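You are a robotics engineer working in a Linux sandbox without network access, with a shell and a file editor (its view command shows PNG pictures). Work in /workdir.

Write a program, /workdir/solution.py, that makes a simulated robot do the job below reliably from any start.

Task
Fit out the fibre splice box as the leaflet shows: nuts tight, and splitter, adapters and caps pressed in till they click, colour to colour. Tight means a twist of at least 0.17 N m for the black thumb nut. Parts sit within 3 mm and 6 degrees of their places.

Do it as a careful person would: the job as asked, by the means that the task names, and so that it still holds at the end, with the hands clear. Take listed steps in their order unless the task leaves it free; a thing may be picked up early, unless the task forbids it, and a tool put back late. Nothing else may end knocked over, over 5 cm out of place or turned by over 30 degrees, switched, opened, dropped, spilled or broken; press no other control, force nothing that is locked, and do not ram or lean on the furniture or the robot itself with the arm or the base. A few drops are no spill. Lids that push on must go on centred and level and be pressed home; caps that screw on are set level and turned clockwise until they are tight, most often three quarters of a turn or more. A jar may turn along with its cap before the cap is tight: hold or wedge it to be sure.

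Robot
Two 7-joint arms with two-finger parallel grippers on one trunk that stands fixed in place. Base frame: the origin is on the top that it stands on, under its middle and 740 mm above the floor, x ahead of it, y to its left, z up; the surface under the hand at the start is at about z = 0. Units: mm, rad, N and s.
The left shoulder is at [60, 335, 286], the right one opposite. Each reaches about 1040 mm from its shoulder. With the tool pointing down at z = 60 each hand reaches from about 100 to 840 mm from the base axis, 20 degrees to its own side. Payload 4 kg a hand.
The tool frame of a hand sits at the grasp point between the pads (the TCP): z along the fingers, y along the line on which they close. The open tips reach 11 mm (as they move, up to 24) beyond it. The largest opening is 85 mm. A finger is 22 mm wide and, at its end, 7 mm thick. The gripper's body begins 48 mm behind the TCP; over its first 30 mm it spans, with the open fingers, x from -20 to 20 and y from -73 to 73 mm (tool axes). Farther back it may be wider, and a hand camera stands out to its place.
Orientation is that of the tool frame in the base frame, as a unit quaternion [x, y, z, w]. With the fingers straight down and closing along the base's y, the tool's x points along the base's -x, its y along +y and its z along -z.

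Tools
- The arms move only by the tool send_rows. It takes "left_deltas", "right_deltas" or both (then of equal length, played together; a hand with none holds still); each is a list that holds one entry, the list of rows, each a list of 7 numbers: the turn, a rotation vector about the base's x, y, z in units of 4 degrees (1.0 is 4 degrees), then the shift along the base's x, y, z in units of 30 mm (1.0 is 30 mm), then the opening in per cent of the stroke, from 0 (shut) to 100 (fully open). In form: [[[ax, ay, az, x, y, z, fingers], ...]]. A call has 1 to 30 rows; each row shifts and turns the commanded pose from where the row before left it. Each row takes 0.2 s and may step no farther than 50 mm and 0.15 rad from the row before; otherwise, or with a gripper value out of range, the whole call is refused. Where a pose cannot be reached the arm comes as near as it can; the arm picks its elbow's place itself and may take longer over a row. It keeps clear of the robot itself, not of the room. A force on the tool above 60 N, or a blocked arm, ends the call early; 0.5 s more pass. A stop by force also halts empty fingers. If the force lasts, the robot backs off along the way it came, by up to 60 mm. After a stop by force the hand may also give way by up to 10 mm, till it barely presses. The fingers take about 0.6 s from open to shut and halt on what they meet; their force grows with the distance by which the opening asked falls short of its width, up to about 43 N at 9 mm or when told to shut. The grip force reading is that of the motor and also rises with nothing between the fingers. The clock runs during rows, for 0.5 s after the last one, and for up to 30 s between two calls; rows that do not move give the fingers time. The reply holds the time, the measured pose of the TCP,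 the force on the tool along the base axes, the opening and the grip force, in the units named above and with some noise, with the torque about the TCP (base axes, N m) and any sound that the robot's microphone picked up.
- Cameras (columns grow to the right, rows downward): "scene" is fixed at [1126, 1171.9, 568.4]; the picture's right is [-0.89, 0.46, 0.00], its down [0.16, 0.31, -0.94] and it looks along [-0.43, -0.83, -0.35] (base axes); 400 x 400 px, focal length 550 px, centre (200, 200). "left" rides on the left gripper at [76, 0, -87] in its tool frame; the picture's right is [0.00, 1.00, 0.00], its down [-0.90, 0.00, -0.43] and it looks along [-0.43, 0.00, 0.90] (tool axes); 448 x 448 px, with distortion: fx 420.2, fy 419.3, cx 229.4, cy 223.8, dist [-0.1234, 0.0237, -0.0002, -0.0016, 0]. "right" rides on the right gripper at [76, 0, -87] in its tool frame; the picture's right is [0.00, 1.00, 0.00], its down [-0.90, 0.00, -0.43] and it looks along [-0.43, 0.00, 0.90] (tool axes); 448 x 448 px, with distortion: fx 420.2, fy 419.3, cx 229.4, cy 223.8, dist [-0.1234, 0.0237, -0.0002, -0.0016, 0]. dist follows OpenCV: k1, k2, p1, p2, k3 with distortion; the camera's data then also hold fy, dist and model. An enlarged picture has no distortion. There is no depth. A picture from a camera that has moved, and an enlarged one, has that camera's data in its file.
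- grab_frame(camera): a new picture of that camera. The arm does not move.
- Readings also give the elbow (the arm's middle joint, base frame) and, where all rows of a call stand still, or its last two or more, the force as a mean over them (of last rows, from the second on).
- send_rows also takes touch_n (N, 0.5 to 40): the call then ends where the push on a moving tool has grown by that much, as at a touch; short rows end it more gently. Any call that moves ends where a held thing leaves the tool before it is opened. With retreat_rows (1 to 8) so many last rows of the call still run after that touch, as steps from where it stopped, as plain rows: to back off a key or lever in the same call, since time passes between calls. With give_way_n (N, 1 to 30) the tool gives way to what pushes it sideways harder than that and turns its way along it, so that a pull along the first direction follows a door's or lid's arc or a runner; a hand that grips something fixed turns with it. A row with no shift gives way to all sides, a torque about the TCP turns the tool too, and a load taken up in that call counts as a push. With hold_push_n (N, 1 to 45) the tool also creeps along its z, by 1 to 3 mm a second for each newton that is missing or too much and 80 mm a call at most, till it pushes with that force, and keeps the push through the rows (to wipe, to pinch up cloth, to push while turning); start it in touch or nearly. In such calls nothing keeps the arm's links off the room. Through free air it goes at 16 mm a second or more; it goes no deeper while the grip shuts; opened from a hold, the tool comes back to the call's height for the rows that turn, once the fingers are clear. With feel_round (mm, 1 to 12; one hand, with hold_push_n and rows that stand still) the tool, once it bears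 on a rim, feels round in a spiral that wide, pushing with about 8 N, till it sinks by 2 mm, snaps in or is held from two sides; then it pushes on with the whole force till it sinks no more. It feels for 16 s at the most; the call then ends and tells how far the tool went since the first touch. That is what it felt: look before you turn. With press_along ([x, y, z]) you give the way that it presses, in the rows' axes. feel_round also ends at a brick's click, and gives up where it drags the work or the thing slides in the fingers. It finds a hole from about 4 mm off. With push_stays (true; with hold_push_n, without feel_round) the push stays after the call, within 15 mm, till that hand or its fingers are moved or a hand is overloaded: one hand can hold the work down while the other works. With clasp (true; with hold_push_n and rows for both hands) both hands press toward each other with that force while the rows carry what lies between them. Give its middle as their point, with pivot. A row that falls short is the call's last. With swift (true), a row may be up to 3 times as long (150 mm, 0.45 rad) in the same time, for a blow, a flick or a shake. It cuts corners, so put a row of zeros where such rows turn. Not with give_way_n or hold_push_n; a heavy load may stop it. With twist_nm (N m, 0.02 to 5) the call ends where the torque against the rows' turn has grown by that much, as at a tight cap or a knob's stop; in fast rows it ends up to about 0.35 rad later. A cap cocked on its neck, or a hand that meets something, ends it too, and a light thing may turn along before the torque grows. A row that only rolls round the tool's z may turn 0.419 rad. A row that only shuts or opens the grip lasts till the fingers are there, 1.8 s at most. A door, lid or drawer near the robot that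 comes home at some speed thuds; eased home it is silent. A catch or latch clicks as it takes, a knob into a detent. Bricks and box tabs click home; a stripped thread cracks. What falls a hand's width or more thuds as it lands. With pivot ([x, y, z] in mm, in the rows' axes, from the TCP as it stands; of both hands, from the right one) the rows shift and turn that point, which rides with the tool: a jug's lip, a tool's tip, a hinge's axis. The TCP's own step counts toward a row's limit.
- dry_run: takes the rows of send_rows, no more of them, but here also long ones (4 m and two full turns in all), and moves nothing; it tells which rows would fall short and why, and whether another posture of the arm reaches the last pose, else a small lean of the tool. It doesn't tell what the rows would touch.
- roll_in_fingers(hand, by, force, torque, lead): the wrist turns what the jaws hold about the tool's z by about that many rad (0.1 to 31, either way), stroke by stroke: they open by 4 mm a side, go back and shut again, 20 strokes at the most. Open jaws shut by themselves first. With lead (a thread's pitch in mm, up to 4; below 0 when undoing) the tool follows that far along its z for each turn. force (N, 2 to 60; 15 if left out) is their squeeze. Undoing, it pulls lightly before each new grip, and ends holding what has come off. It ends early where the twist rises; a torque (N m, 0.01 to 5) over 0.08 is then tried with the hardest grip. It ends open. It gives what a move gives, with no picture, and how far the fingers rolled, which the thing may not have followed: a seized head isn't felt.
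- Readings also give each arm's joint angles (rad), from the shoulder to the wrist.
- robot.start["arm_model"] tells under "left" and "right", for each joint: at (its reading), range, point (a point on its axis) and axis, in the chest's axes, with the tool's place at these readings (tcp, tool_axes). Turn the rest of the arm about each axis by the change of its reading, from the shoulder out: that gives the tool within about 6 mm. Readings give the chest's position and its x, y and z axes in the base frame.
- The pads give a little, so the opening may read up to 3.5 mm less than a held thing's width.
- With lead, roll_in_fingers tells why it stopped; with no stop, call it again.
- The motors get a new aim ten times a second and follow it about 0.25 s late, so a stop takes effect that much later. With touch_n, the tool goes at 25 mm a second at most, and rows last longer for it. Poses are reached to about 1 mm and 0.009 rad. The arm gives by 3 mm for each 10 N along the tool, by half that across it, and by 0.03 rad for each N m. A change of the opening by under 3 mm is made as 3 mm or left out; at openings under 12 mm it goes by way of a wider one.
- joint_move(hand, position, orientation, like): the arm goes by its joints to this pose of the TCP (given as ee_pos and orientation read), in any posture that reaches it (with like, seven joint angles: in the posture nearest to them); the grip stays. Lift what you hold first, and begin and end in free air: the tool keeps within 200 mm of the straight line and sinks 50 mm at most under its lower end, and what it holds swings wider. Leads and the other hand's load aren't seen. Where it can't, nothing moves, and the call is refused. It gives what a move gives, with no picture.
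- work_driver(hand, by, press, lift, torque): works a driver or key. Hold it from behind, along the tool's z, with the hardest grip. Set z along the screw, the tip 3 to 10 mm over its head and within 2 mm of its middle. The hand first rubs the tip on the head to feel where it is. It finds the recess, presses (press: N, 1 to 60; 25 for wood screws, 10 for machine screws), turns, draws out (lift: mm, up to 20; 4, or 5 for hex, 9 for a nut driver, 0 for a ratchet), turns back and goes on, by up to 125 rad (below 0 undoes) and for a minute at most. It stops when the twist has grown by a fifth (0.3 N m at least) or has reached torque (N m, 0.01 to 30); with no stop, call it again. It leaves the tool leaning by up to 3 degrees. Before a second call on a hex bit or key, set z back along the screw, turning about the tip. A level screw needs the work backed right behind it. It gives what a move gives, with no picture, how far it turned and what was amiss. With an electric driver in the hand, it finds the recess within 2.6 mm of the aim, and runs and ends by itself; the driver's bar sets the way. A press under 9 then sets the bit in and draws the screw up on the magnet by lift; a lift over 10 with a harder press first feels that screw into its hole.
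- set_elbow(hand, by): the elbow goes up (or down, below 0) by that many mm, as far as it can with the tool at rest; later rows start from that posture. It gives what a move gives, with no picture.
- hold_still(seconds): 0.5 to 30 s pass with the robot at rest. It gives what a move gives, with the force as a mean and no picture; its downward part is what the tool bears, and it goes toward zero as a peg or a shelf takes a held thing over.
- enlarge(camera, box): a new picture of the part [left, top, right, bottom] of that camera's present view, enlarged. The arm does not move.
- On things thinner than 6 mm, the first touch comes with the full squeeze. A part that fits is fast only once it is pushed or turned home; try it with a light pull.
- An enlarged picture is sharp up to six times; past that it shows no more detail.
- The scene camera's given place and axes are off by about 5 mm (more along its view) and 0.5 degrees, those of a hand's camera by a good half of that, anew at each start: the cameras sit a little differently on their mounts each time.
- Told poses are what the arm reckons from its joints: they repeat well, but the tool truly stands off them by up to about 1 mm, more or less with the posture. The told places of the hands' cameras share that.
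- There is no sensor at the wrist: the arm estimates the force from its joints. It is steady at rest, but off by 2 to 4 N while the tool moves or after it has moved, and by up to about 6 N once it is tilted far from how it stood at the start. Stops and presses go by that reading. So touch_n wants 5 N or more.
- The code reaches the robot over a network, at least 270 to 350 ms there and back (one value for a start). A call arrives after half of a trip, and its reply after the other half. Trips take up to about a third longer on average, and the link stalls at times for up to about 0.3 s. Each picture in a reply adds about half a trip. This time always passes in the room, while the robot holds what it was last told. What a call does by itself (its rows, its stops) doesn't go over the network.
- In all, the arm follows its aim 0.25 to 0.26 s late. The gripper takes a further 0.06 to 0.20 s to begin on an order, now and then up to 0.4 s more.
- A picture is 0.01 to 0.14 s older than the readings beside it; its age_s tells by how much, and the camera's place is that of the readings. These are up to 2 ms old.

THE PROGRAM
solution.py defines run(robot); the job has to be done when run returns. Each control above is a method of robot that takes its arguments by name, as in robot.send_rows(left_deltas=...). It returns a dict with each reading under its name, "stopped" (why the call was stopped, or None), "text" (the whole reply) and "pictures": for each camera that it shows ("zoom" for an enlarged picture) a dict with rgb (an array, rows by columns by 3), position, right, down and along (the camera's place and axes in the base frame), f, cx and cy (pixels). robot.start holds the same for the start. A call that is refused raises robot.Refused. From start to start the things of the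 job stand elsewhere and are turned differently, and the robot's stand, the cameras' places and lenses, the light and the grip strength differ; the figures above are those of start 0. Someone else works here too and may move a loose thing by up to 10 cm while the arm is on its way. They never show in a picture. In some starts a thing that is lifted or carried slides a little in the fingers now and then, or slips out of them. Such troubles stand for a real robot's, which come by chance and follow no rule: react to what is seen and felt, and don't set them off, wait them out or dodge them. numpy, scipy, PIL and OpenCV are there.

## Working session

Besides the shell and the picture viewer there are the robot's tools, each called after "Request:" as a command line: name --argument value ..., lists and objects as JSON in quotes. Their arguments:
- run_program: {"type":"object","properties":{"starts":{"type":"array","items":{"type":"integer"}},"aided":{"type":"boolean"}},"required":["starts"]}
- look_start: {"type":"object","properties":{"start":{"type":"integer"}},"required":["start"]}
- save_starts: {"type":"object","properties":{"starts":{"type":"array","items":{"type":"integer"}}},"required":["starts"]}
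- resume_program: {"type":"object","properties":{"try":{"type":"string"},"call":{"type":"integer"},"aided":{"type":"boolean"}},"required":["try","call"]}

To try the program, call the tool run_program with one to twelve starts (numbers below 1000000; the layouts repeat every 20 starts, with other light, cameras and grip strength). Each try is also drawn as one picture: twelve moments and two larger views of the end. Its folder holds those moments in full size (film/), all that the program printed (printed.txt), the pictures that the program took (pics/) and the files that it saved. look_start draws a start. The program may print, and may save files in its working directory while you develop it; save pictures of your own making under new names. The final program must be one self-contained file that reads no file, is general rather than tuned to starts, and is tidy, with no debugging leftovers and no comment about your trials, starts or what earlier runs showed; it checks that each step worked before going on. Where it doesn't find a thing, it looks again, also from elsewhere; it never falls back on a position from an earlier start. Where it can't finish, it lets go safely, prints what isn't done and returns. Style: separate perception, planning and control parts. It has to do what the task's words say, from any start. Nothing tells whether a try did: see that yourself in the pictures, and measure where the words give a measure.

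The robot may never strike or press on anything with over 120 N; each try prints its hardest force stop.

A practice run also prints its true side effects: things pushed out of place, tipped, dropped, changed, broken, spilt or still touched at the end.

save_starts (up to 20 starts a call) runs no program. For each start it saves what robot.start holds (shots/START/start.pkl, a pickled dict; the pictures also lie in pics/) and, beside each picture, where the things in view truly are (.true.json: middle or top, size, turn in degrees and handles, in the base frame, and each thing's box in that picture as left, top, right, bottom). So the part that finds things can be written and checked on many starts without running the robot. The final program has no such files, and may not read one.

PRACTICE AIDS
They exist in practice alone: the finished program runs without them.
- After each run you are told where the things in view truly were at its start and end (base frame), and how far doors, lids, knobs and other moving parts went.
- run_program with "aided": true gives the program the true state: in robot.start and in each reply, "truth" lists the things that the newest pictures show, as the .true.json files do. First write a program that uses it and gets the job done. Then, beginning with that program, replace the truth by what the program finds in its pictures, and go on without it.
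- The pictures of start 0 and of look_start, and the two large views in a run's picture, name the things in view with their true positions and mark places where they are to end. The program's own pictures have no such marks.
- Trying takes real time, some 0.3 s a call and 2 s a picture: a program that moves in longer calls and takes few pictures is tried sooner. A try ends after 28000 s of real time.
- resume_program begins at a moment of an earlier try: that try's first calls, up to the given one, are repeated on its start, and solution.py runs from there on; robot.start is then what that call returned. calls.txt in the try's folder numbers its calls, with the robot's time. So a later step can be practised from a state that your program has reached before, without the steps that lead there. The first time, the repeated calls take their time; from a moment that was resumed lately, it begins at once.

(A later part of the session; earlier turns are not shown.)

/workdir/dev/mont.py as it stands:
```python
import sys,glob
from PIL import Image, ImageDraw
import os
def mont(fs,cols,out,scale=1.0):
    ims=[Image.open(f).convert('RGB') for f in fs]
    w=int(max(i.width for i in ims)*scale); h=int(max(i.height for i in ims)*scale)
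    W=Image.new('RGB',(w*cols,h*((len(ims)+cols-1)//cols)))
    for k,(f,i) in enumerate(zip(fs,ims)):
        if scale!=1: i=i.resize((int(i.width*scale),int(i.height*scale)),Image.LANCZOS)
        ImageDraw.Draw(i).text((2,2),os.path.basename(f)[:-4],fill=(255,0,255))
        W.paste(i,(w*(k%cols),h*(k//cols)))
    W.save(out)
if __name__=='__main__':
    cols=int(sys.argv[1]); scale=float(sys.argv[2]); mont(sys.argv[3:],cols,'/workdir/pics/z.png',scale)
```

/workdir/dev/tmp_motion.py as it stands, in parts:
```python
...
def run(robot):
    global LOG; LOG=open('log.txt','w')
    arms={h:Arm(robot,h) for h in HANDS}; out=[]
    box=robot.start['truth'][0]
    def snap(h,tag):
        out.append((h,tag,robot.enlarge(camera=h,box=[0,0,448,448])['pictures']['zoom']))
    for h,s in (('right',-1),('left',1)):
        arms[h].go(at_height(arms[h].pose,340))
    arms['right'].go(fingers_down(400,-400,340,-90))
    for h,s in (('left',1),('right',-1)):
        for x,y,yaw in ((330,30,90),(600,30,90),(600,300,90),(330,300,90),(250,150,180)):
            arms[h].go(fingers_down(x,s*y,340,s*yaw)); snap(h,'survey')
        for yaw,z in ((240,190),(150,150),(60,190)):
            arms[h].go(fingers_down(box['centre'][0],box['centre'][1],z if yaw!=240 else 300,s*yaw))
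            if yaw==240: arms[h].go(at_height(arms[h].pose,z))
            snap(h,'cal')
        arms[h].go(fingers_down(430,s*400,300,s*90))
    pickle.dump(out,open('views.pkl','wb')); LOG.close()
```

Request:
run_program --starts '[2,5]' --aided true

```text
start 2: the program ran to its end; ended at 80 s after 39 calls; force stops 0; side effects: none; picture: runs/008_start2/film.png
truly, at the start (base frame, mm): splice box base middle [403.0, -78.0, 35.0], turned 45.0 degrees; cable grommet middle [563.0, 141.0, 13.0], turned -137.0 degrees; cable grommet middle [487.0, 174.0, 13.0], turned -153.0 degrees; slack fibre drum middle [440.0, -276.0, 13.0], turned 100.0 degrees; blue splice cassette middle [265.0, -302.0, 6.0], turned 43.0 degrees; orange splice cassette middle [180.0, -244.0, 6.0], turned 46.0 degrees; green splice cassette middle [339.0, -368.0, 6.0], turned 48.0 degrees; cassette cover middle [13.0, -138.0, 9.0], turned 47.0 degrees; blue bulkhead adapter middle [334.0, 68.0, 12.0], turned -33.0 degrees; blue sealing cap middle [611.0, -81.0, 9.0], turned 153.0 degrees; green bulkhead adapter middle [580.0, -127.0, 12.0], turned 179.0 degrees; green sealing cap middle [290.0, 13.0, 9.0], turned 161.0 degrees; red bulkhead adapter middle [215.0, -28.0, 12.0], turned -157.0 degrees; red sealing cap middle [423.0, 154.0, 9.0], turned 100.0 degrees; yellow bulkhead adapter middle [498.0, -187.0, 12.0], turned 160.0 degrees; yellow sealing cap middle [645.0, 280.0, 9.0], turned -65.0 degrees
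truly, at the end (base frame, mm): splice box base middle [403.0, -78.0, 35.0], turned 45.0 degrees; cable grommet middle [563.0, 141.0, 13.0], turned -137.0 degrees; cable grommet middle [487.0, 174.0, 13.0], turned -153.0 degrees; slack fibre drum middle [440.0, -276.0, 13.0], turned 100.0 degrees; blue splice cassette middle [265.0, -302.0, 6.0], turned 43.0 degrees; orange splice cassette middle [180.0, -244.0, 6.0], turned 46.0 degrees; green splice cassette middle [339.0, -368.0, 6.0], turned 48.0 degrees; cassette cover middle [13.0, -138.0, 9.0], turned 47.0 degrees; blue bulkhead adapter middle [334.0, 68.0, 12.0], turned -33.0 degrees; blue sealing cap middle [611.0, -81.0, 9.0], turned 153.0 degrees; green bulkhead adapter middle [580.0, -127.0, 12.0], turned 179.0 degrees; green sealing cap middle [290.0, 13.0, 9.0], turned 161.0 degrees; red bulkhead adapter middle [215.0, -28.0, 12.0], turned -157.0 degrees; red sealing cap middle [423.0, 154.0, 9.0], turned 100.0 degrees; yellow bulkhead adapter middle [498.0, -187.0, 12.0], turned 160.0 degrees; yellow sealing cap middle [645.0, 280.0, 9.0], turned -65.0 degrees

start 5: the program ran to its end; ended at 83 s after 40 calls; force stops 0; side effects: none; picture: runs/008_start5/film.png
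truly, at the start (base frame, mm): splice box base middle [505.0, 59.0, 35.0], turned 90.0 degrees; cable grommet middle [362.0, 415.0, 13.0], turned 57.0 degrees; cable grommet middle [461.0, 385.0, 13.0], turned -9.0 degrees; slack fibre drum middle [650.0, 128.0, 13.0], turned -98.0 degrees; blue splice cassette middle [548.0, -209.0, 6.0], turned 86.0 degrees; orange splice cassette middle [428.0, -162.0, 6.0], turned 88.0 degrees; green splice cassette middle [643.0, -210.0, 6.0], turned 76.0 degrees; cassette cover middle [352.0, -74.0, 9.0], turned -91.0 degrees; blue bulkhead adapter middle [329.0, 215.0, 12.0], turned -55.0 degrees; blue sealing cap middle [385.0, 371.0, 9.0], turned 35.0 degrees; green bulkhead adapter middle [435.0, 519.0, 12.0], turned -134.0 degrees; green sealing cap middle [436.0, 468.0, 9.0], turned -138.0 degrees; red bulkhead adapter middle [260.0, 282.0, 12.0], turned 61.0 degrees; red sealing cap middle [672.0, 277.0, 9.0], turned -19.0 degrees; yellow bulkhead adapter middle [553.0, 310.0, 12.0], turned -162.0 degrees; yellow sealing cap middle [643.0, 0.0, 9.0], turned 64.0 degrees
truly, at the end (base frame, mm): splice box base middle [505.0, 59.0, 35.0], turned 90.0 degrees; cable grommet middle [362.0, 415.0, 13.0], turned 57.0 degrees; cable grommet middle [461.0, 385.0, 13.0], turned -9.0 degrees; slack fibre drum middle [650.0, 128.0, 13.0], turned -98.0 degrees; blue splice cassette middle [548.0, -209.0, 6.0], turned 86.0 degrees; orange splice cassette middle [428.0, -162.0, 6.0], turned 88.0 degrees; green splice cassette middle [643.0, -210.0, 6.0], turned 76.0 degrees; cassette cover middle [352.0, -74.0, 9.0], turned -91.0 degrees; blue bulkhead adapter middle [329.0, 215.0, 12.0], turned -55.0 degrees; blue sealing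 cap middle [385.0, 371.0, 9.0], turned 35.0 degrees; green bulkhead adapter middle [435.0, 519.0, 12.0], turned -134.0 degrees; green sealing cap middle [436.0, 468.0, 9.0], turned -138.0 degrees; red bulkhead adapter middle [260.0, 282.0, 12.0], turned 61.0 degrees; red sealing cap middle [672.0, 277.0, 9.0], turned -19.0 degrees; yellow bulkhead adapter middle [553.0, 310.0, 12.0], turned -162.0 degrees; yellow sealing cap middle [643.0, 0.0, 9.0], turned 64.0 degrees
```

```bash
cd /workdir; cat runs/*_start5/log.txt | cut -c1-170; python3 dev/mont.py 6 0.66 $(ls -d runs/*_start2 | tail -1)/pics/*zoom.png
```

```text
right [ 440. -135.  340.] err [ 0.   0.3 -0.4] [0. 0. 0.] [ 0.003  0.349 -0.681  1.405  0.218  1.461  2.463] [ 0.47  0.28  0.    1.43 -0.    1.44  2.67] None
left [507. 382. 340.] err [-0.1  0.2 -0.1] [0. 0. 0.] [ 0.562  0.469  1.112  1.374 -0.417  1.548 -2.628] [-0.12  0.33  0.    1.35 -0.    1.46 -3.02] None
right [ 400. -400.  340.] err [0.4 0.3 0.1] [-0.1  0.2  0.2] [-0.438  0.099 -0.255  1.651  0.023  1.393  1.749] [-0.21  0.09  0.    1.66  0.    1.39  1.78] None
left [330.  30. 340.] err [ 0.5 -0.2 -0.1] [ 0.2 -0.2 -0. ] [ 0.927  0.222  0.113  1.499 -0.019  1.422  0.757] [0.83 0.22 0.   1.5  0.   1.42 0.74] None
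left [600.  30. 340.] err [ 0.7 -0.7  0.5] [ 0.2 -0.3 -0. ] [ 0.55   0.845  0.188  0.456 -0.14   1.845  1.107] [0.5  0.84 0.   0.46 0.   1.84 1.07] None
left [600. 300. 340.] err [-0.1  0.8 -0.6] [-0.   0.  -0.2] [ 0.155  0.565  0.211  0.981 -0.112  1.604  1.59 ] [0.05 0.57 0.   0.97 0.   1.6  1.52] None
left [330. 300. 340.] err [-0.7 -0.3  0.6] [-0.   0.  -0.2] [ 0.25  -0.094  0.131  1.843  0.012  1.393  1.447] [ 0.11 -0.09  0.    1.84  0.    1.39  1.47] None
left [250. 150. 340.] err [-0.1  0.2 -0.7] [ 0.2 -0.3  0.3] [ 0.323 -0.108 -0.375  1.843 -0.04   1.407 -0.684] [ 0.75 -0.11  0.    1.86  0.    1.4  -0.75] None
left [505.  59. 300.] err [-0.5  0.3  0.1] [-0.   0.  -0.1] [ 0.461  0.531 -0.152  1.175  0.077  1.443 -1.653] [ 0.54  0.52  0.    1.19  0.    1.44 -1.59] None
left [505.  58. 190.] err [ 0.  -0.1 -0.7] [0. 0. 0.] [ 0.464  0.604 -0.136  1.408  0.086  1.136 -1.662] [ 0.55  0.6   0.    1.41  0.    1.13 -1.59] None
left [505.  59. 150.] err [0.8 1.2 0.3] [ 0.2 -0.2 -0.2] [ 0.25   0.714 -0.52   1.452  0.38   1.08  -0.326] [ 0.54  0.64  0.    1.47  0.    1.03 -0.02] None
left [505.  59. 190.] err [-0.2 -0.4 -0.7] [ 0.2 -0.1  0.1] [ 0.052  0.791 -0.951  1.395  0.653  1.283  1.054] [0.54 0.6  0.   1.41 0.   1.13 1.55] None
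left [430. 400. 300.] err [-0.4  0.8  0.3] [0.  0.  0.2] [-0.99   0.344 -1.075  1.66   0.311  1.325  1.436] [-0.19  0.18  0.    1.68  0.    1.28  1.76] None
right [330. -30. 340.] err [ 0.3  0.2 -0.2] [ 0.  -0.2 -0.2] [ 0.346  0.286 -0.665  1.478  0.178  1.438  0.562] [0.83 0.22 0.   1.5  0.   1.42 0.74] None
right [600. -30. 340.] err [-0.3  0.3 -0.1] [ 0.  -0.2 -0.2] [ 0.407  0.881 -0.494  0.433  0.394  1.868  0.958] [0.5  0.84 0.   0.46 0.   1.84 1.07] None
right [ 600. -300.  340.] err [0.2 0.6 0.2] [-0.2 -0.2  0.2] [-0.202  0.627 -0.572  0.962  0.328  1.628  1.309] [0.05 0.57 0.   0.97 0.   1.6  1.52] None
right [ 330. -300.  340.] err [ 0.2 -1.   0. ] [-0.2  0.   0.2] [-0.586 -0.098 -0.613  1.824 -0.058  1.396  1.555] [ 0.11 -0.09  0.    1.84  0.    1.39  1.47] None
right [ 250. -150.  340.] err [ 0.6 -0.2  0.4] [-0.1 -0.2 -0.3] [-0.885 -0.419 -1.084  1.833 -0.367  1.522 -0.134] [ 0.75 -0.11  0.    1.86 -0.    1.4  -0.75] None
right [505.  59. 300.] err [-0.3  1.   0.1] [0.  0.  0.3] [-2.058 -0.96  -1.744  0.812 -1.004  1.868 -1.29 ] [ 0.72  0.72  0.    0.83 -0.    1.59 -1.76] None
right [504.  59. 190.] err [ 0.5 -0.5  0. ] [0. 0. 0.] [-1.969 -1.077 -1.754  1.082 -1.052  1.651 -1.164] [ 0.72  0.76  0.    1.11 -0.    1.27 -1.77] None
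right [505.  59. 150.] err [-0.6 -0.5 -0.4] [0.  0.  0.2] [-1.991 -1.035 -1.974  1.148 -0.918  1.473  0.372] [ 0.72  0.79  0.    1.17 -0.    1.18 -0.19] None
right [505.  59. 190.] err [-0.6  0.6 -0.2] [-0.1  0.1 -0.3] [-2.079 -0.897 -2.229  1.082 -0.674  1.44   1.817] [0.72 0.76 0.   1.11 0.   1.28 1.38] None
right [ 430. -400.  300.] err [ 0.3 -0.3 -0.6] [-0.1 -0.2 -0.2] [-2.463 -0.396 -1.854  1.658 -0.386  1.379  2.236] [-0.19  0.18  0.    1.68  0.    1.28  1.76] None
```

View /workdir/pics/z.png

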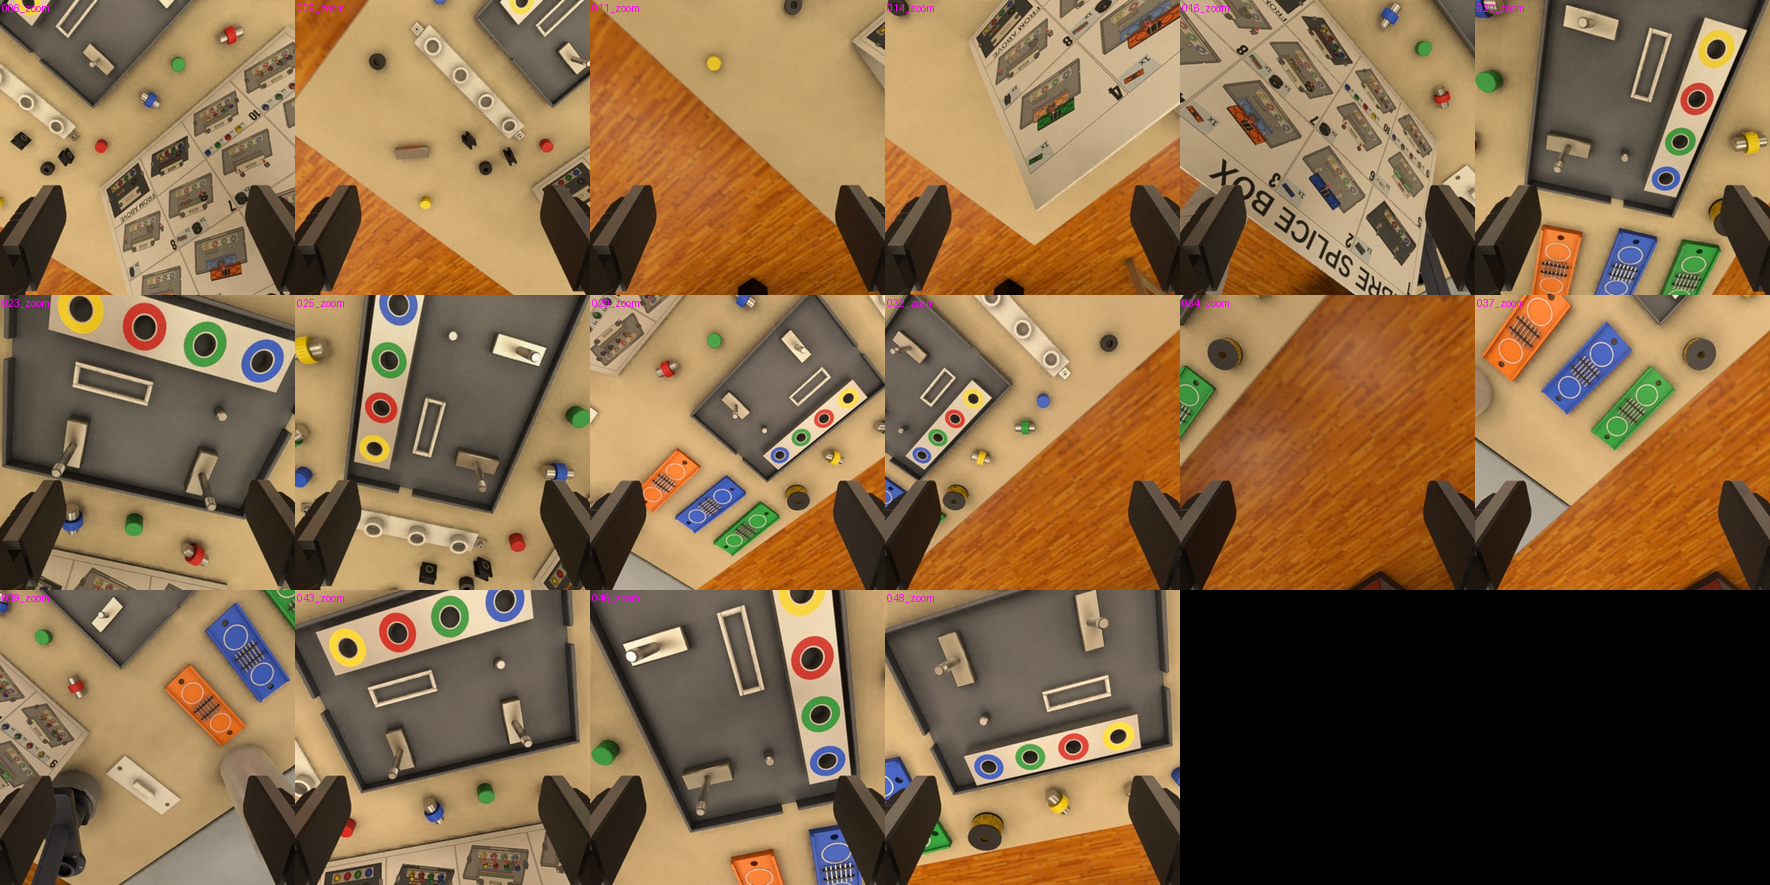

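```bash
cd /workdir; sed -i 's/((330,30,90),(600,30,90),(600,300,90),(330,300,90),(250,150,180))/((340,30,90),(590,30,90),(600,300,90),(450,330,150),(390,100,180))/; s/fingers_down(400,-400,340,-90)/fingers_down(460,-400,340,-90)/; s/fingers_down(430,s\*400,300/fingers_down(460,s*400,300/' dev/tmp_motion.py; cat src/00_head.py dev/tmp_motion.py > solution.py
```

```text
(no output)
```

Request:
run_program --starts '[1,2,5,7,9,10,13,14,18,19]' --aided true

```text
start 1: the program ran to its end; ended at 76 s after 39 calls; force stops 0; side effects: none; picture: runs/009_start1/film.png
truly, at the start (base frame, mm): splice box base middle [441.0, -70.0, 35.0], turned 3.0 degrees; cable grommet middle [519.0, 246.0, 13.0], turned 15.0 degrees; cable grommet middle [428.0, 87.0, 13.0], turned 9.0 degrees; slack fibre drum middle [622.0, -82.0, 13.0], turned 45.0 degrees; blue splice cassette middle [539.0, -317.0, 6.0], turned 95.0 degrees; orange splice cassette middle [446.0, -309.0, 6.0], turned -89.0 degrees; green splice cassette middle [630.0, -304.0, 6.0], turned 85.0 degrees; cassette cover middle [257.0, -344.0, 9.0], turned 76.0 degrees; blue bulkhead adapter middle [254.0, 324.0, 12.0], turned -30.0 degrees; blue sealing cap middle [699.0, -25.0, 9.0], turned -83.0 degrees; green bulkhead adapter middle [411.0, 351.0, 12.0], turned 103.0 degrees; green sealing cap middle [375.0, 258.0, 9.0], turned 123.0 degrees; red bulkhead adapter middle [494.0, 407.0, 12.0], turned 104.0 degrees; red sealing cap middle [345.0, 135.0, 9.0], turned -103.0 degrees; yellow bulkhead adapter middle [622.0, 123.0, 12.0], turned -118.0 degrees; yellow sealing cap middle [576.0, 244.0, 9.0], turned -112.0 degrees
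truly, at the end (base frame, mm): splice box base middle [441.0, -70.0, 35.0], turned 3.0 degrees; cable grommet middle [519.0, 246.0, 13.0], turned 15.0 degrees; cable grommet middle [428.0, 87.0, 13.0], turned 9.0 degrees; slack fibre drum middle [622.0, -82.0, 13.0], turned 45.0 degrees; blue splice cassette middle [539.0, -317.0, 6.0], turned 95.0 degrees; orange splice cassette middle [446.0, -309.0, 6.0], turned -89.0 degrees; green splice cassette middle [630.0, -304.0, 6.0], turned 85.0 degrees; cassette cover middle [257.0, -344.0, 9.0], turned 76.0 degrees; blue bulkhead adapter middle [254.0, 324.0, 12.0], turned -30.0 degrees; blue sealing cap middle [699.0, -25.0, 9.0], turned -83.0 degrees; green bulkhead adapter middle [411.0, 351.0, 12.0], turned 103.0 degrees; green sealing cap middle [375.0, 258.0, 9.0], turned 123.0 degrees; red bulkhead adapter middle [494.0, 407.0, 12.0], turned 104.0 degrees; red sealing cap middle [345.0, 135.0, 9.0], turned -103.0 degrees; yellow bulkhead adapter middle [622.0, 123.0, 12.0], turned -118.0 degrees; yellow sealing cap middle [576.0, 244.0, 9.0], turned -112.0 degrees

start 2: the program ran to its end; ended at 77 s after 39 calls; force stops 0; side effects: none; picture: runs/009_start2/film.png
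truly, at the start (base frame, mm): splice box base middle [403.0, -78.0, 35.0], turned 45.0 degrees; cable grommet middle [563.0, 141.0, 13.0], turned -137.0 degrees; cable grommet middle [487.0, 174.0, 13.0], turned -153.0 degrees; slack fibre drum middle [440.0, -276.0, 13.0], turned 100.0 degrees; blue splice cassette middle [265.0, -302.0, 6.0], turned 43.0 degrees; orange splice cassette middle [180.0, -244.0, 6.0], turned 46.0 degrees; green splice cassette middle [339.0, -368.0, 6.0], turned 48.0 degrees; cassette cover middle [13.0, -138.0, 9.0], turned 47.0 degrees; blue bulkhead adapter middle [334.0, 68.0, 12.0], turned -33.0 degrees; blue sealing cap middle [611.0, -81.0, 9.0], turned 153.0 degrees; green bulkhead adapter middle [580.0, -127.0, 12.0], turned 179.0 degrees; green sealing cap middle [290.0, 13.0, 9.0], turned 161.0 degrees; red bulkhead adapter middle [215.0, -28.0, 12.0], turned -157.0 degrees; red sealing cap middle [423.0, 154.0, 9.0], turned 100.0 degrees; yellow bulkhead adapter middle [498.0, -187.0, 12.0], turned 160.0 degrees; yellow sealing cap middle [645.0, 280.0, 9.0], turned -65.0 degrees
truly, at the end (base frame, mm): splice box base middle [403.0, -78.0, 35.0], turned 45.0 degrees; cable grommet middle [563.0, 141.0, 13.0], turned -137.0 degrees; cable grommet middle [487.0, 174.0, 13.0], turned -153.0 degrees; slack fibre drum middle [440.0, -276.0, 13.0], turned 100.0 degrees; blue splice cassette middle [265.0, -302.0, 6.0], turned 43.0 degrees; orange splice cassette middle [180.0, -244.0, 6.0], turned 46.0 degrees; green splice cassette middle [339.0, -368.0, 6.0], turned 48.0 degrees; cassette cover middle [13.0, -138.0, 9.0], turned 47.0 degrees; blue bulkhead adapter middle [334.0, 68.0, 12.0], turned -33.0 degrees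; blue sealing cap middle [611.0, -81.0, 9.0], turned 153.0 degrees; green bulkhead adapter middle [580.0, -127.0, 12.0], turned 179.0 degrees; green sealing cap middle [290.0, 13.0, 9.0], turned 161.0 degrees; red bulkhead adapter middle [215.0, -28.0, 12.0], turned -157.0 degrees; red sealing cap middle [423.0, 154.0, 9.0], turned 100.0 degrees; yellow bulkhead adapter middle [498.0, -187.0, 12.0], turned 160.0 degrees; yellow sealing cap middle [645.0, 280.0, 9.0], turned -65.0 degrees

start 5: the program ran to its end; ended at 81 s after 40 calls; force stops 0; side effects: none; picture: runs/009_start5/film.png
truly, at the start (base frame, mm): splice box base middle [505.0, 59.0, 35.0], turned 90.0 degrees; cable grommet middle [362.0, 415.0, 13.0], turned 57.0 degrees; cable grommet middle [461.0, 385.0, 13.0], turned -9.0 degrees; slack fibre drum middle [650.0, 128.0, 13.0], turned -98.0 degrees; blue splice cassette middle [548.0, -209.0, 6.0], turned 86.0 degrees; orange splice cassette middle [428.0, -162.0, 6.0], turned 88.0 degrees; green splice cassette middle [643.0, -210.0, 6.0], turned 76.0 degrees; cassette cover middle [352.0, -74.0, 9.0], turned -91.0 degrees; blue bulkhead adapter middle [329.0, 215.0, 12.0], turned -55.0 degrees; blue sealing cap middle [385.0, 371.0, 9.0], turned 35.0 degrees; green bulkhead adapter middle [435.0, 519.0, 12.0], turned -134.0 degrees; green sealing cap middle [436.0, 468.0, 9.0], turned -138.0 degrees; red bulkhead adapter middle [260.0, 282.0, 12.0], turned 61.0 degrees; red sealing cap middle [672.0, 277.0, 9.0], turned -19.0 degrees; yellow bulkhead adapter middle [553.0, 310.0, 12.0], turned -162.0 degrees; yellow sealing cap middle [643.0, 0.0, 9.0], turned 64.0 degrees
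truly, at the end (base frame, mm): splice box base middle [505.0, 59.0, 35.0], turned 90.0 degrees; cable grommet middle [362.0, 415.0, 13.0], turned 57.0 degrees; cable grommet middle [461.0, 385.0, 13.0], turned -9.0 degrees; slack fibre drum middle [650.0, 128.0, 13.0], turned -98.0 degrees; blue splice cassette middle [548.0, -209.0, 6.0], turned 86.0 degrees; orange splice cassette middle [428.0, -162.0, 6.0], turned 88.0 degrees; green splice cassette middle [643.0, -210.0, 6.0], turned 76.0 degrees; cassette cover middle [352.0, -74.0, 9.0], turned -91.0 degrees; blue bulkhead adapter middle [329.0, 215.0, 12.0], turned -55.0 degrees; blue sealing cap middle [385.0, 371.0, 9.0], turned 35.0 degrees; green bulkhead adapter middle [435.0, 519.0, 12.0], turned -134.0 degrees; green sealing cap middle [436.0, 468.0, 9.0], turned -138.0 degrees; red bulkhead adapter middle [260.0, 282.0, 12.0], turned 61.0 degrees; red sealing cap middle [672.0, 277.0, 9.0], turned -19.0 degrees; yellow bulkhead adapter middle [553.0, 310.0, 12.0], turned -162.0 degrees; yellow sealing cap middle [643.0, 0.0, 9.0], turned 64.0 degrees

start 7: the program ran to its end; ended at 74 s after 39 calls; force stops 0; side effects: none; picture: runs/009_start7/film.png
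truly, at the start (base frame, mm): splice box base middle [469.0, -21.0, 35.0], turned 85.0 degrees; cable grommet middle [333.0, 76.0, 13.0], turned -155.0 degrees; cable grommet middle [642.0, 361.0, 13.0], turned -119.0 degrees; slack fibre drum middle [636.0, 3.0, 13.0], turned -109.0 degrees; blue splice cassette middle [547.0, -275.0, 6.0], turned 90.0 degrees; orange splice cassette middle [470.0, -280.0, 6.0], turned 93.0 degrees; green splice cassette middle [645.0, -306.0, 6.0], turned -77.0 degrees; cassette cover middle [385.0, -354.0, 9.0], turned 91.0 degrees; blue bulkhead adapter middle [322.0, -49.0, 12.0], turned 94.0 degrees; blue sealing cap middle [677.0, 145.0, 9.0], turned 13.0 degrees; green bulkhead adapter middle [247.0, 227.0, 12.0], turned -92.0 degrees; green sealing cap middle [632.0, 235.0, 9.0], turned -107.0 degrees; red bulkhead adapter middle [409.0, 285.0, 12.0], turned -48.0 degrees; red sealing cap middle [326.0, 247.0, 9.0], turned -42.0 degrees; yellow bulkhead adapter middle [507.0, 215.0, 12.0], turned 48.0 degrees; yellow sealing cap middle [419.0, 373.0, 9.0], turned -107.0 degrees
truly, at the end (base frame, mm): splice box base middle [469.0, -21.0, 35.0], turned 85.0 degrees; cable grommet middle [333.0, 76.0, 13.0], turned -155.0 degrees; cable grommet middle [642.0, 361.0, 13.0], turned -119.0 degrees; slack fibre drum middle [636.0, 3.0, 13.0], turned -109.0 degrees; blue splice cassette middle [547.0, -275.0, 6.0], turned 90.0 degrees; orange splice cassette middle [470.0, -280.0, 6.0], turned 93.0 degrees; green splice cassette middle [645.0, -306.0, 6.0], turned -77.0 degrees; cassette cover middle [385.0, -354.0, 9.0], turned 91.0 degrees; blue bulkhead adapter middle [322.0, -49.0, 12.0], turned 94.0 degrees; blue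 sealing cap middle [677.0, 145.0, 9.0], turned 13.0 degrees; green bulkhead adapter middle [247.0, 227.0, 12.0], turned -92.0 degrees; green sealing cap middle [632.0, 235.0, 9.0], turned -107.0 degrees; red bulkhead adapter middle [409.0, 285.0, 12.0], turned -48.0 degrees; red sealing cap middle [326.0, 247.0, 9.0], turned -42.0 degrees; yellow bulkhead adapter middle [507.0, 215.0, 12.0], turned 48.0 degrees; yellow sealing cap middle [419.0, 373.0, 9.0], turned -107.0 degrees

start 9: the program ran to its end; ended at 77 s after 39 calls; force stops 0; side effects: none; picture: runs/009_start9/film.png
truly, at the start (base frame, mm): splice box base middle [410.0, 42.0, 35.0], turned -95.0 degrees; cable grommet middle [643.0, 358.0, 13.0], turned 125.0 degrees; cable grommet middle [501.0, 305.0, 13.0], turned -145.0 degrees; slack fibre drum middle [557.0, -92.0, 13.0], turned -6.0 degrees; blue splice cassette middle [541.0, -222.0, 6.0], turned -98.0 degrees; orange splice cassette middle [447.0, -232.0, 6.0], turned 99.0 degrees; green splice cassette middle [632.0, -233.0, 6.0], turned 91.0 degrees; cassette cover middle [353.0, -251.0, 9.0], turned -82.0 degrees; blue bulkhead adapter middle [528.0, 462.0, 12.0], turned 80.0 degrees; blue sealing cap middle [540.0, 376.0, 9.0], turned -66.0 degrees; green bulkhead adapter middle [567.0, 44.0, 12.0], turned 143.0 degrees; green sealing cap middle [350.0, 364.0, 9.0], turned 100.0 degrees; red bulkhead adapter middle [336.0, 258.0, 12.0], turned 20.0 degrees; red sealing cap middle [674.0, 208.0, 9.0], turned 28.0 degrees; yellow bulkhead adapter middle [403.0, 342.0, 12.0], turned -149.0 degrees; yellow sealing cap middle [394.0, 424.0, 9.0], turned 103.0 degrees
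truly, at the end (base frame, mm): splice box base middle [410.0, 42.0, 35.0], turned -95.0 degrees; cable grommet middle [643.0, 358.0, 13.0], turned 125.0 degrees; cable grommet middle [501.0, 305.0, 13.0], turned -145.0 degrees; slack fibre drum middle [557.0, -92.0, 13.0], turned -6.0 degrees; blue splice cassette middle [541.0, -222.0, 6.0], turned -98.0 degrees; orange splice cassette middle [447.0, -232.0, 6.0], turned 99.0 degrees; green splice cassette middle [632.0, -233.0, 6.0], turned 91.0 degrees; cassette cover middle [353.0, -251.0, 9.0], turned -82.0 degrees; blue bulkhead adapter middle [528.0, 462.0, 12.0], turned 80.0 degrees; blue sealing cap middle [540.0, 376.0, 9.0], turned -66.0 degrees; green bulkhead adapter middle [567.0, 44.0, 12.0], turned 143.0 degrees; green sealing cap middle [350.0, 364.0, 9.0], turned 100.0 degrees; red bulkhead adapter middle [336.0, 258.0, 12.0], turned 20.0 degrees; red sealing cap middle [674.0, 208.0, 9.0], turned 28.0 degrees; yellow bulkhead adapter middle [403.0, 342.0, 12.0], turned -149.0 degrees; yellow sealing cap middle [394.0, 424.0, 9.0], turned 103.0 degrees

start 10: the program ran to its end; ended at 79 s after 39 calls; force stops 0; side effects: none; picture: runs/009_start10/film.png
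truly, at the start (base frame, mm): splice box base middle [554.0, -3.0, 35.0], turned 83.0 degrees; cable grommet middle [370.0, 231.0, 13.0], turned 89.0 degrees; cable grommet middle [198.0, 236.0, 13.0], turned -40.0 degrees; slack fibre drum middle [376.0, -129.0, 13.0], turned 41.0 degrees; blue splice cassette middle [551.0, -251.0, 6.0], turned 91.0 degrees; orange splice cassette middle [408.0, -234.0, 6.0], turned -17.0 degrees; green splice cassette middle [626.0, -274.0, 6.0], turned 89.0 degrees; cassette cover middle [414.0, -366.0, 9.0], turned -157.0 degrees; blue bulkhead adapter middle [253.0, 381.0, 12.0], turned 129.0 degrees; blue sealing cap middle [656.0, 325.0, 9.0], turned 1.0 degrees; green bulkhead adapter middle [583.0, 254.0, 12.0], turned 155.0 degrees; green sealing cap middle [336.0, 118.0, 9.0], turned 124.0 degrees; red bulkhead adapter middle [655.0, 258.0, 12.0], turned -110.0 degrees; red sealing cap middle [603.0, 343.0, 9.0], turned -14.0 degrees; yellow bulkhead adapter middle [582.0, 406.0, 12.0], turned 142.0 degrees; yellow sealing cap middle [460.0, 255.0, 9.0], turned 130.0 degrees
truly, at the end (base frame, mm): splice box base middle [554.0, -3.0, 35.0], turned 83.0 degrees; cable grommet middle [370.0, 231.0, 13.0], turned 89.0 degrees; cable grommet middle [198.0, 236.0, 13.0], turned -40.0 degrees; slack fibre drum middle [376.0, -129.0, 13.0], turned 41.0 degrees; blue splice cassette middle [551.0, -251.0, 6.0], turned 91.0 degrees; orange splice cassette middle [408.0, -234.0, 6.0], turned -17.0 degrees; green splice cassette middle [626.0, -274.0, 6.0], turned 89.0 degrees; cassette cover middle [414.0, -366.0, 9.0], turned -157.0 degrees; blue bulkhead adapter middle [253.0, 381.0, 12.0], turned 129.0 degrees;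 blue sealing cap middle [656.0, 325.0, 9.0], turned 1.0 degrees; green bulkhead adapter middle [583.0, 254.0, 12.0], turned 155.0 degrees; green sealing cap middle [336.0, 118.0, 9.0], turned 124.0 degrees; red bulkhead adapter middle [655.0, 258.0, 12.0], turned -110.0 degrees; red sealing cap middle [603.0, 343.0, 9.0], turned -14.0 degrees; yellow bulkhead adapter middle [582.0, 406.0, 12.0], turned 142.0 degrees; yellow sealing cap middle [460.0, 255.0, 9.0], turned 130.0 degrees

start 13: the program ran to its end; ended at 75 s after 39 calls; force stops 0; side effects: none; picture: runs/009_start13/film.png
truly, at the start (base frame, mm): splice box base middle [509.0, 73.0, 35.0], turned 90.0 degrees; cable grommet middle [294.0, 345.0, 13.0], turned -63.0 degrees; cable grommet middle [612.0, 365.0, 13.0], turned 162.0 degrees; slack fibre drum middle [660.0, 76.0, 13.0], turned 35.0 degrees; blue splice cassette middle [555.0, -201.0, 6.0], turned 85.0 degrees; orange splice cassette middle [460.0, -221.0, 6.0], turned 100.0 degrees; green splice cassette middle [645.0, -212.0, 6.0], turned 89.0 degrees; cassette cover middle [352.0, -150.0, 9.0], turned 83.0 degrees; blue bulkhead adapter middle [650.0, 165.0, 12.0], turned -46.0 degrees; blue sealing cap middle [292.0, 421.0, 9.0], turned -72.0 degrees; green bulkhead adapter middle [588.0, 429.0, 12.0], turned 59.0 degrees; green sealing cap middle [466.0, 380.0, 9.0], turned 173.0 degrees; red bulkhead adapter middle [403.0, 361.0, 12.0], turned 36.0 degrees; red sealing cap middle [503.0, 337.0, 9.0], turned 14.0 degrees; yellow bulkhead adapter middle [370.0, 3.0, 12.0], turned 160.0 degrees; yellow sealing cap middle [569.0, 364.0, 9.0], turned -68.0 degrees
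truly, at the end (base frame, mm): splice box base middle [509.0, 73.0, 35.0], turned 90.0 degrees; cable grommet middle [294.0, 345.0, 13.0], turned -63.0 degrees; cable grommet middle [612.0, 365.0, 13.0], turned 162.0 degrees; slack fibre drum middle [660.0, 76.0, 13.0], turned 35.0 degrees; blue splice cassette middle [555.0, -201.0, 6.0], turned 85.0 degrees; orange splice cassette middle [460.0, -221.0, 6.0], turned 100.0 degrees; green splice cassette middle [645.0, -212.0, 6.0], turned 89.0 degrees; cassette cover middle [352.0, -150.0, 9.0], turned 83.0 degrees; blue bulkhead adapter middle [650.0, 165.0, 12.0], turned -46.0 degrees; blue sealing cap middle [292.0, 421.0, 9.0], turned -72.0 degrees; green bulkhead adapter middle [588.0, 429.0, 12.0], turned 59.0 degrees; green sealing cap middle [466.0, 380.0, 9.0], turned 173.0 degrees; red bulkhead adapter middle [403.0, 361.0, 12.0], turned 36.0 degrees; red sealing cap middle [503.0, 337.0, 9.0], turned 14.0 degrees; yellow bulkhead adapter middle [370.0, 3.0, 12.0], turned 160.0 degrees; yellow sealing cap middle [569.0, 364.0, 9.0], turned -68.0 degrees

start 14: the program ran to its end; ended at 80 s after 40 calls; force stops 0; side effects: none; picture: runs/009_start14/film.png
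truly, at the start (base frame, mm): splice box base middle [489.0, -42.0, 35.0], turned 96.0 degrees; cable grommet middle [291.0, 177.0, 13.0], turned 169.0 degrees; cable grommet middle [416.0, 279.0, 13.0], turned -140.0 degrees; slack fibre drum middle [650.0, -6.0, 13.0], turned -131.0 degrees; blue splice cassette middle [547.0, -275.0, 6.0], turned 90.0 degrees; orange splice cassette middle [426.0, -296.0, 6.0], turned 95.0 degrees; green splice cassette middle [629.0, -317.0, 6.0], turned 85.0 degrees; cassette cover middle [268.0, -322.0, 9.0], turned 3.0 degrees; blue bulkhead adapter middle [339.0, 106.0, 12.0], turned -45.0 degrees; blue sealing cap middle [516.0, 371.0, 9.0], turned -101.0 degrees; green bulkhead adapter middle [650.0, 127.0, 12.0], turned 29.0 degrees; green sealing cap middle [324.0, 312.0, 9.0], turned 20.0 degrees; red bulkhead adapter middle [399.0, 334.0, 12.0], turned 139.0 degrees; red sealing cap middle [580.0, 126.0, 9.0], turned 72.0 degrees; yellow bulkhead adapter middle [311.0, -76.0, 12.0], turned -101.0 degrees; yellow sealing cap middle [357.0, 182.0, 9.0], turned -121.0 degrees
truly, at the end (base frame, mm): splice box base middle [489.0, -42.0, 35.0], turned 96.0 degrees; cable grommet middle [291.0, 177.0, 13.0], turned 169.0 degrees; cable grommet middle [416.0, 279.0, 13.0], turned -140.0 degrees; slack fibre drum middle [650.0, -6.0, 13.0], turned -131.0 degrees; blue splice cassette middle [547.0, -275.0, 6.0], turned 90.0 degrees; orange splice cassette middle [426.0, -296.0, 6.0], turned 95.0 degrees; green splice cassette middle [629.0, -317.0, 6.0], turned 85.0 degrees; cassette cover middle [268.0, -322.0, 9.0], turned 3.0 degrees; blue bulkhead adapter middle [339.0, 106.0, 12.0], turned -45.0 degrees; blue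 sealing cap middle [516.0, 371.0, 9.0], turned -101.0 degrees; green bulkhead adapter middle [650.0, 127.0, 12.0], turned 29.0 degrees; green sealing cap middle [324.0, 312.0, 9.0], turned 20.0 degrees; red bulkhead adapter middle [399.0, 334.0, 12.0], turned 139.0 degrees; red sealing cap middle [580.0, 126.0, 9.0], turned 72.0 degrees; yellow bulkhead adapter middle [311.0, -76.0, 12.0], turned -101.0 degrees; yellow sealing cap middle [357.0, 182.0, 9.0], turned -121.0 degrees

start 18: the program ran to its end; ended at 76 s after 39 calls; force stops 0; side effects: none; picture: runs/009_start18/film.png
truly, at the start (base frame, mm): splice box base middle [477.0, -83.0, 35.0], turned 82.0 degrees; cable grommet middle [359.0, 349.0, 13.0], turned 29.0 degrees; cable grommet middle [547.0, 238.0, 13.0], turned -37.0 degrees; slack fibre drum middle [670.0, -200.0, 13.0], turned -95.0 degrees; blue splice cassette middle [541.0, -331.0, 6.0], turned 92.0 degrees; orange splice cassette middle [441.0, -356.0, 6.0], turned 96.0 degrees; green splice cassette middle [622.0, -348.0, 6.0], turned 91.0 degrees; cassette cover middle [234.0, -343.0, 9.0], turned -171.0 degrees; blue bulkhead adapter middle [326.0, 94.0, 12.0], turned -163.0 degrees; blue sealing cap middle [337.0, 247.0, 9.0], turned -75.0 degrees; green bulkhead adapter middle [629.0, -56.0, 12.0], turned 23.0 degrees; green sealing cap middle [593.0, 271.0, 9.0], turned -153.0 degrees; red bulkhead adapter middle [318.0, -68.0, 12.0], turned -24.0 degrees; red sealing cap middle [330.0, 171.0, 9.0], turned 131.0 degrees; yellow bulkhead adapter middle [657.0, -126.0, 12.0], turned -44.0 degrees; yellow sealing cap middle [614.0, 182.0, 9.0], turned -3.0 degrees
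truly, at the end (base frame, mm): splice box base middle [477.0, -83.0, 35.0], turned 82.0 degrees; cable grommet middle [359.0, 349.0, 13.0], turned 29.0 degrees; cable grommet middle [547.0, 238.0, 13.0], turned -37.0 degrees; slack fibre drum middle [670.0, -200.0, 13.0], turned -95.0 degrees; blue splice cassette middle [541.0, -331.0, 6.0], turned 92.0 degrees; orange splice cassette middle [441.0, -356.0, 6.0], turned 96.0 degrees; green splice cassette middle [622.0, -348.0, 6.0], turned 91.0 degrees; cassette cover middle [234.0, -343.0, 9.0], turned -171.0 degrees; blue bulkhead adapter middle [326.0, 94.0, 12.0], turned -163.0 degrees; blue sealing cap middle [337.0, 247.0, 9.0], turned -75.0 degrees; green bulkhead adapter middle [629.0, -56.0, 12.0], turned 23.0 degrees; green sealing cap middle [593.0, 271.0, 9.0], turned -153.0 degrees; red bulkhead adapter middle [318.0, -68.0, 12.0], turned -24.0 degrees; red sealing cap middle [330.0, 171.0, 9.0], turned 131.0 degrees; yellow bulkhead adapter middle [657.0, -126.0, 12.0], turned -44.0 degrees; yellow sealing cap middle [614.0, 182.0, 9.0], turned -3.0 degrees

start 19: the program ran to its end; ended at 79 s after 39 calls; force stops 0; side effects: none; picture: runs/009_start19/film.png
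truly, at the start (base frame, mm): splice box base middle [403.0, -78.0, 35.0], turned 45.0 degrees; cable grommet middle [780.0, 17.0, 13.0], turned 149.0 degrees; cable grommet middle [766.0, 189.0, 13.0], turned -104.0 degrees; slack fibre drum middle [457.0, -239.0, 13.0], turned 25.0 degrees; blue splice cassette middle [272.0, -301.0, 6.0], turned 41.0 degrees; orange splice cassette middle [172.0, -230.0, 6.0], turned 79.0 degrees; green splice cassette middle [308.0, -393.0, 6.0], turned 56.0 degrees; cassette cover middle [68.0, -128.0, 9.0], turned -114.0 degrees; blue bulkhead adapter middle [279.0, 7.0, 12.0], turned -147.0 degrees; blue sealing cap middle [669.0, 227.0, 9.0], turned 127.0 degrees; green bulkhead adapter middle [733.0, 73.0, 12.0], turned 110.0 degrees; green sealing cap middle [603.0, -119.0, 9.0], turned -103.0 degrees; red bulkhead adapter middle [634.0, 62.0, 12.0], turned 146.0 degrees; red sealing cap middle [596.0, 109.0, 9.0], turned -132.0 degrees; yellow bulkhead adapter middle [220.0, -53.0, 12.0], turned -45.0 degrees; yellow sealing cap middle [344.0, 86.0, 9.0], turned 12.0 degrees
truly, at the end (base frame, mm): splice box base middle [403.0, -78.0, 35.0], turned 45.0 degrees; cable grommet middle [780.0, 17.0, 13.0], turned 149.0 degrees; cable grommet middle [766.0, 189.0, 13.0], turned -104.0 degrees; slack fibre drum middle [457.0, -239.0, 13.0], turned 25.0 degrees; blue splice cassette middle [272.0, -301.0, 6.0], turned 41.0 degrees; orange splice cassette middle [172.0, -230.0, 6.0], turned 79.0 degrees; green splice cassette middle [308.0, -393.0, 6.0], turned 56.0 degrees; cassette cover middle [68.0, -128.0, 9.0], turned -114.0 degrees; blue bulkhead adapter middle [279.0, 7.0, 12.0], turned -147.0 degrees; blue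 sealing cap middle [669.0, 227.0, 9.0], turned 127.0 degrees; green bulkhead adapter middle [733.0, 73.0, 12.0], turned 110.0 degrees; green sealing cap middle [603.0, -119.0, 9.0], turned -103.0 degrees; red bulkhead adapter middle [634.0, 62.0, 12.0], turned 146.0 degrees; red sealing cap middle [596.0, 109.0, 9.0], turned -132.0 degrees; yellow bulkhead adapter middle [220.0, -53.0, 12.0], turned -45.0 degrees; yellow sealing cap middle [344.0, 86.0, 9.0], turned 12.0 degrees
```

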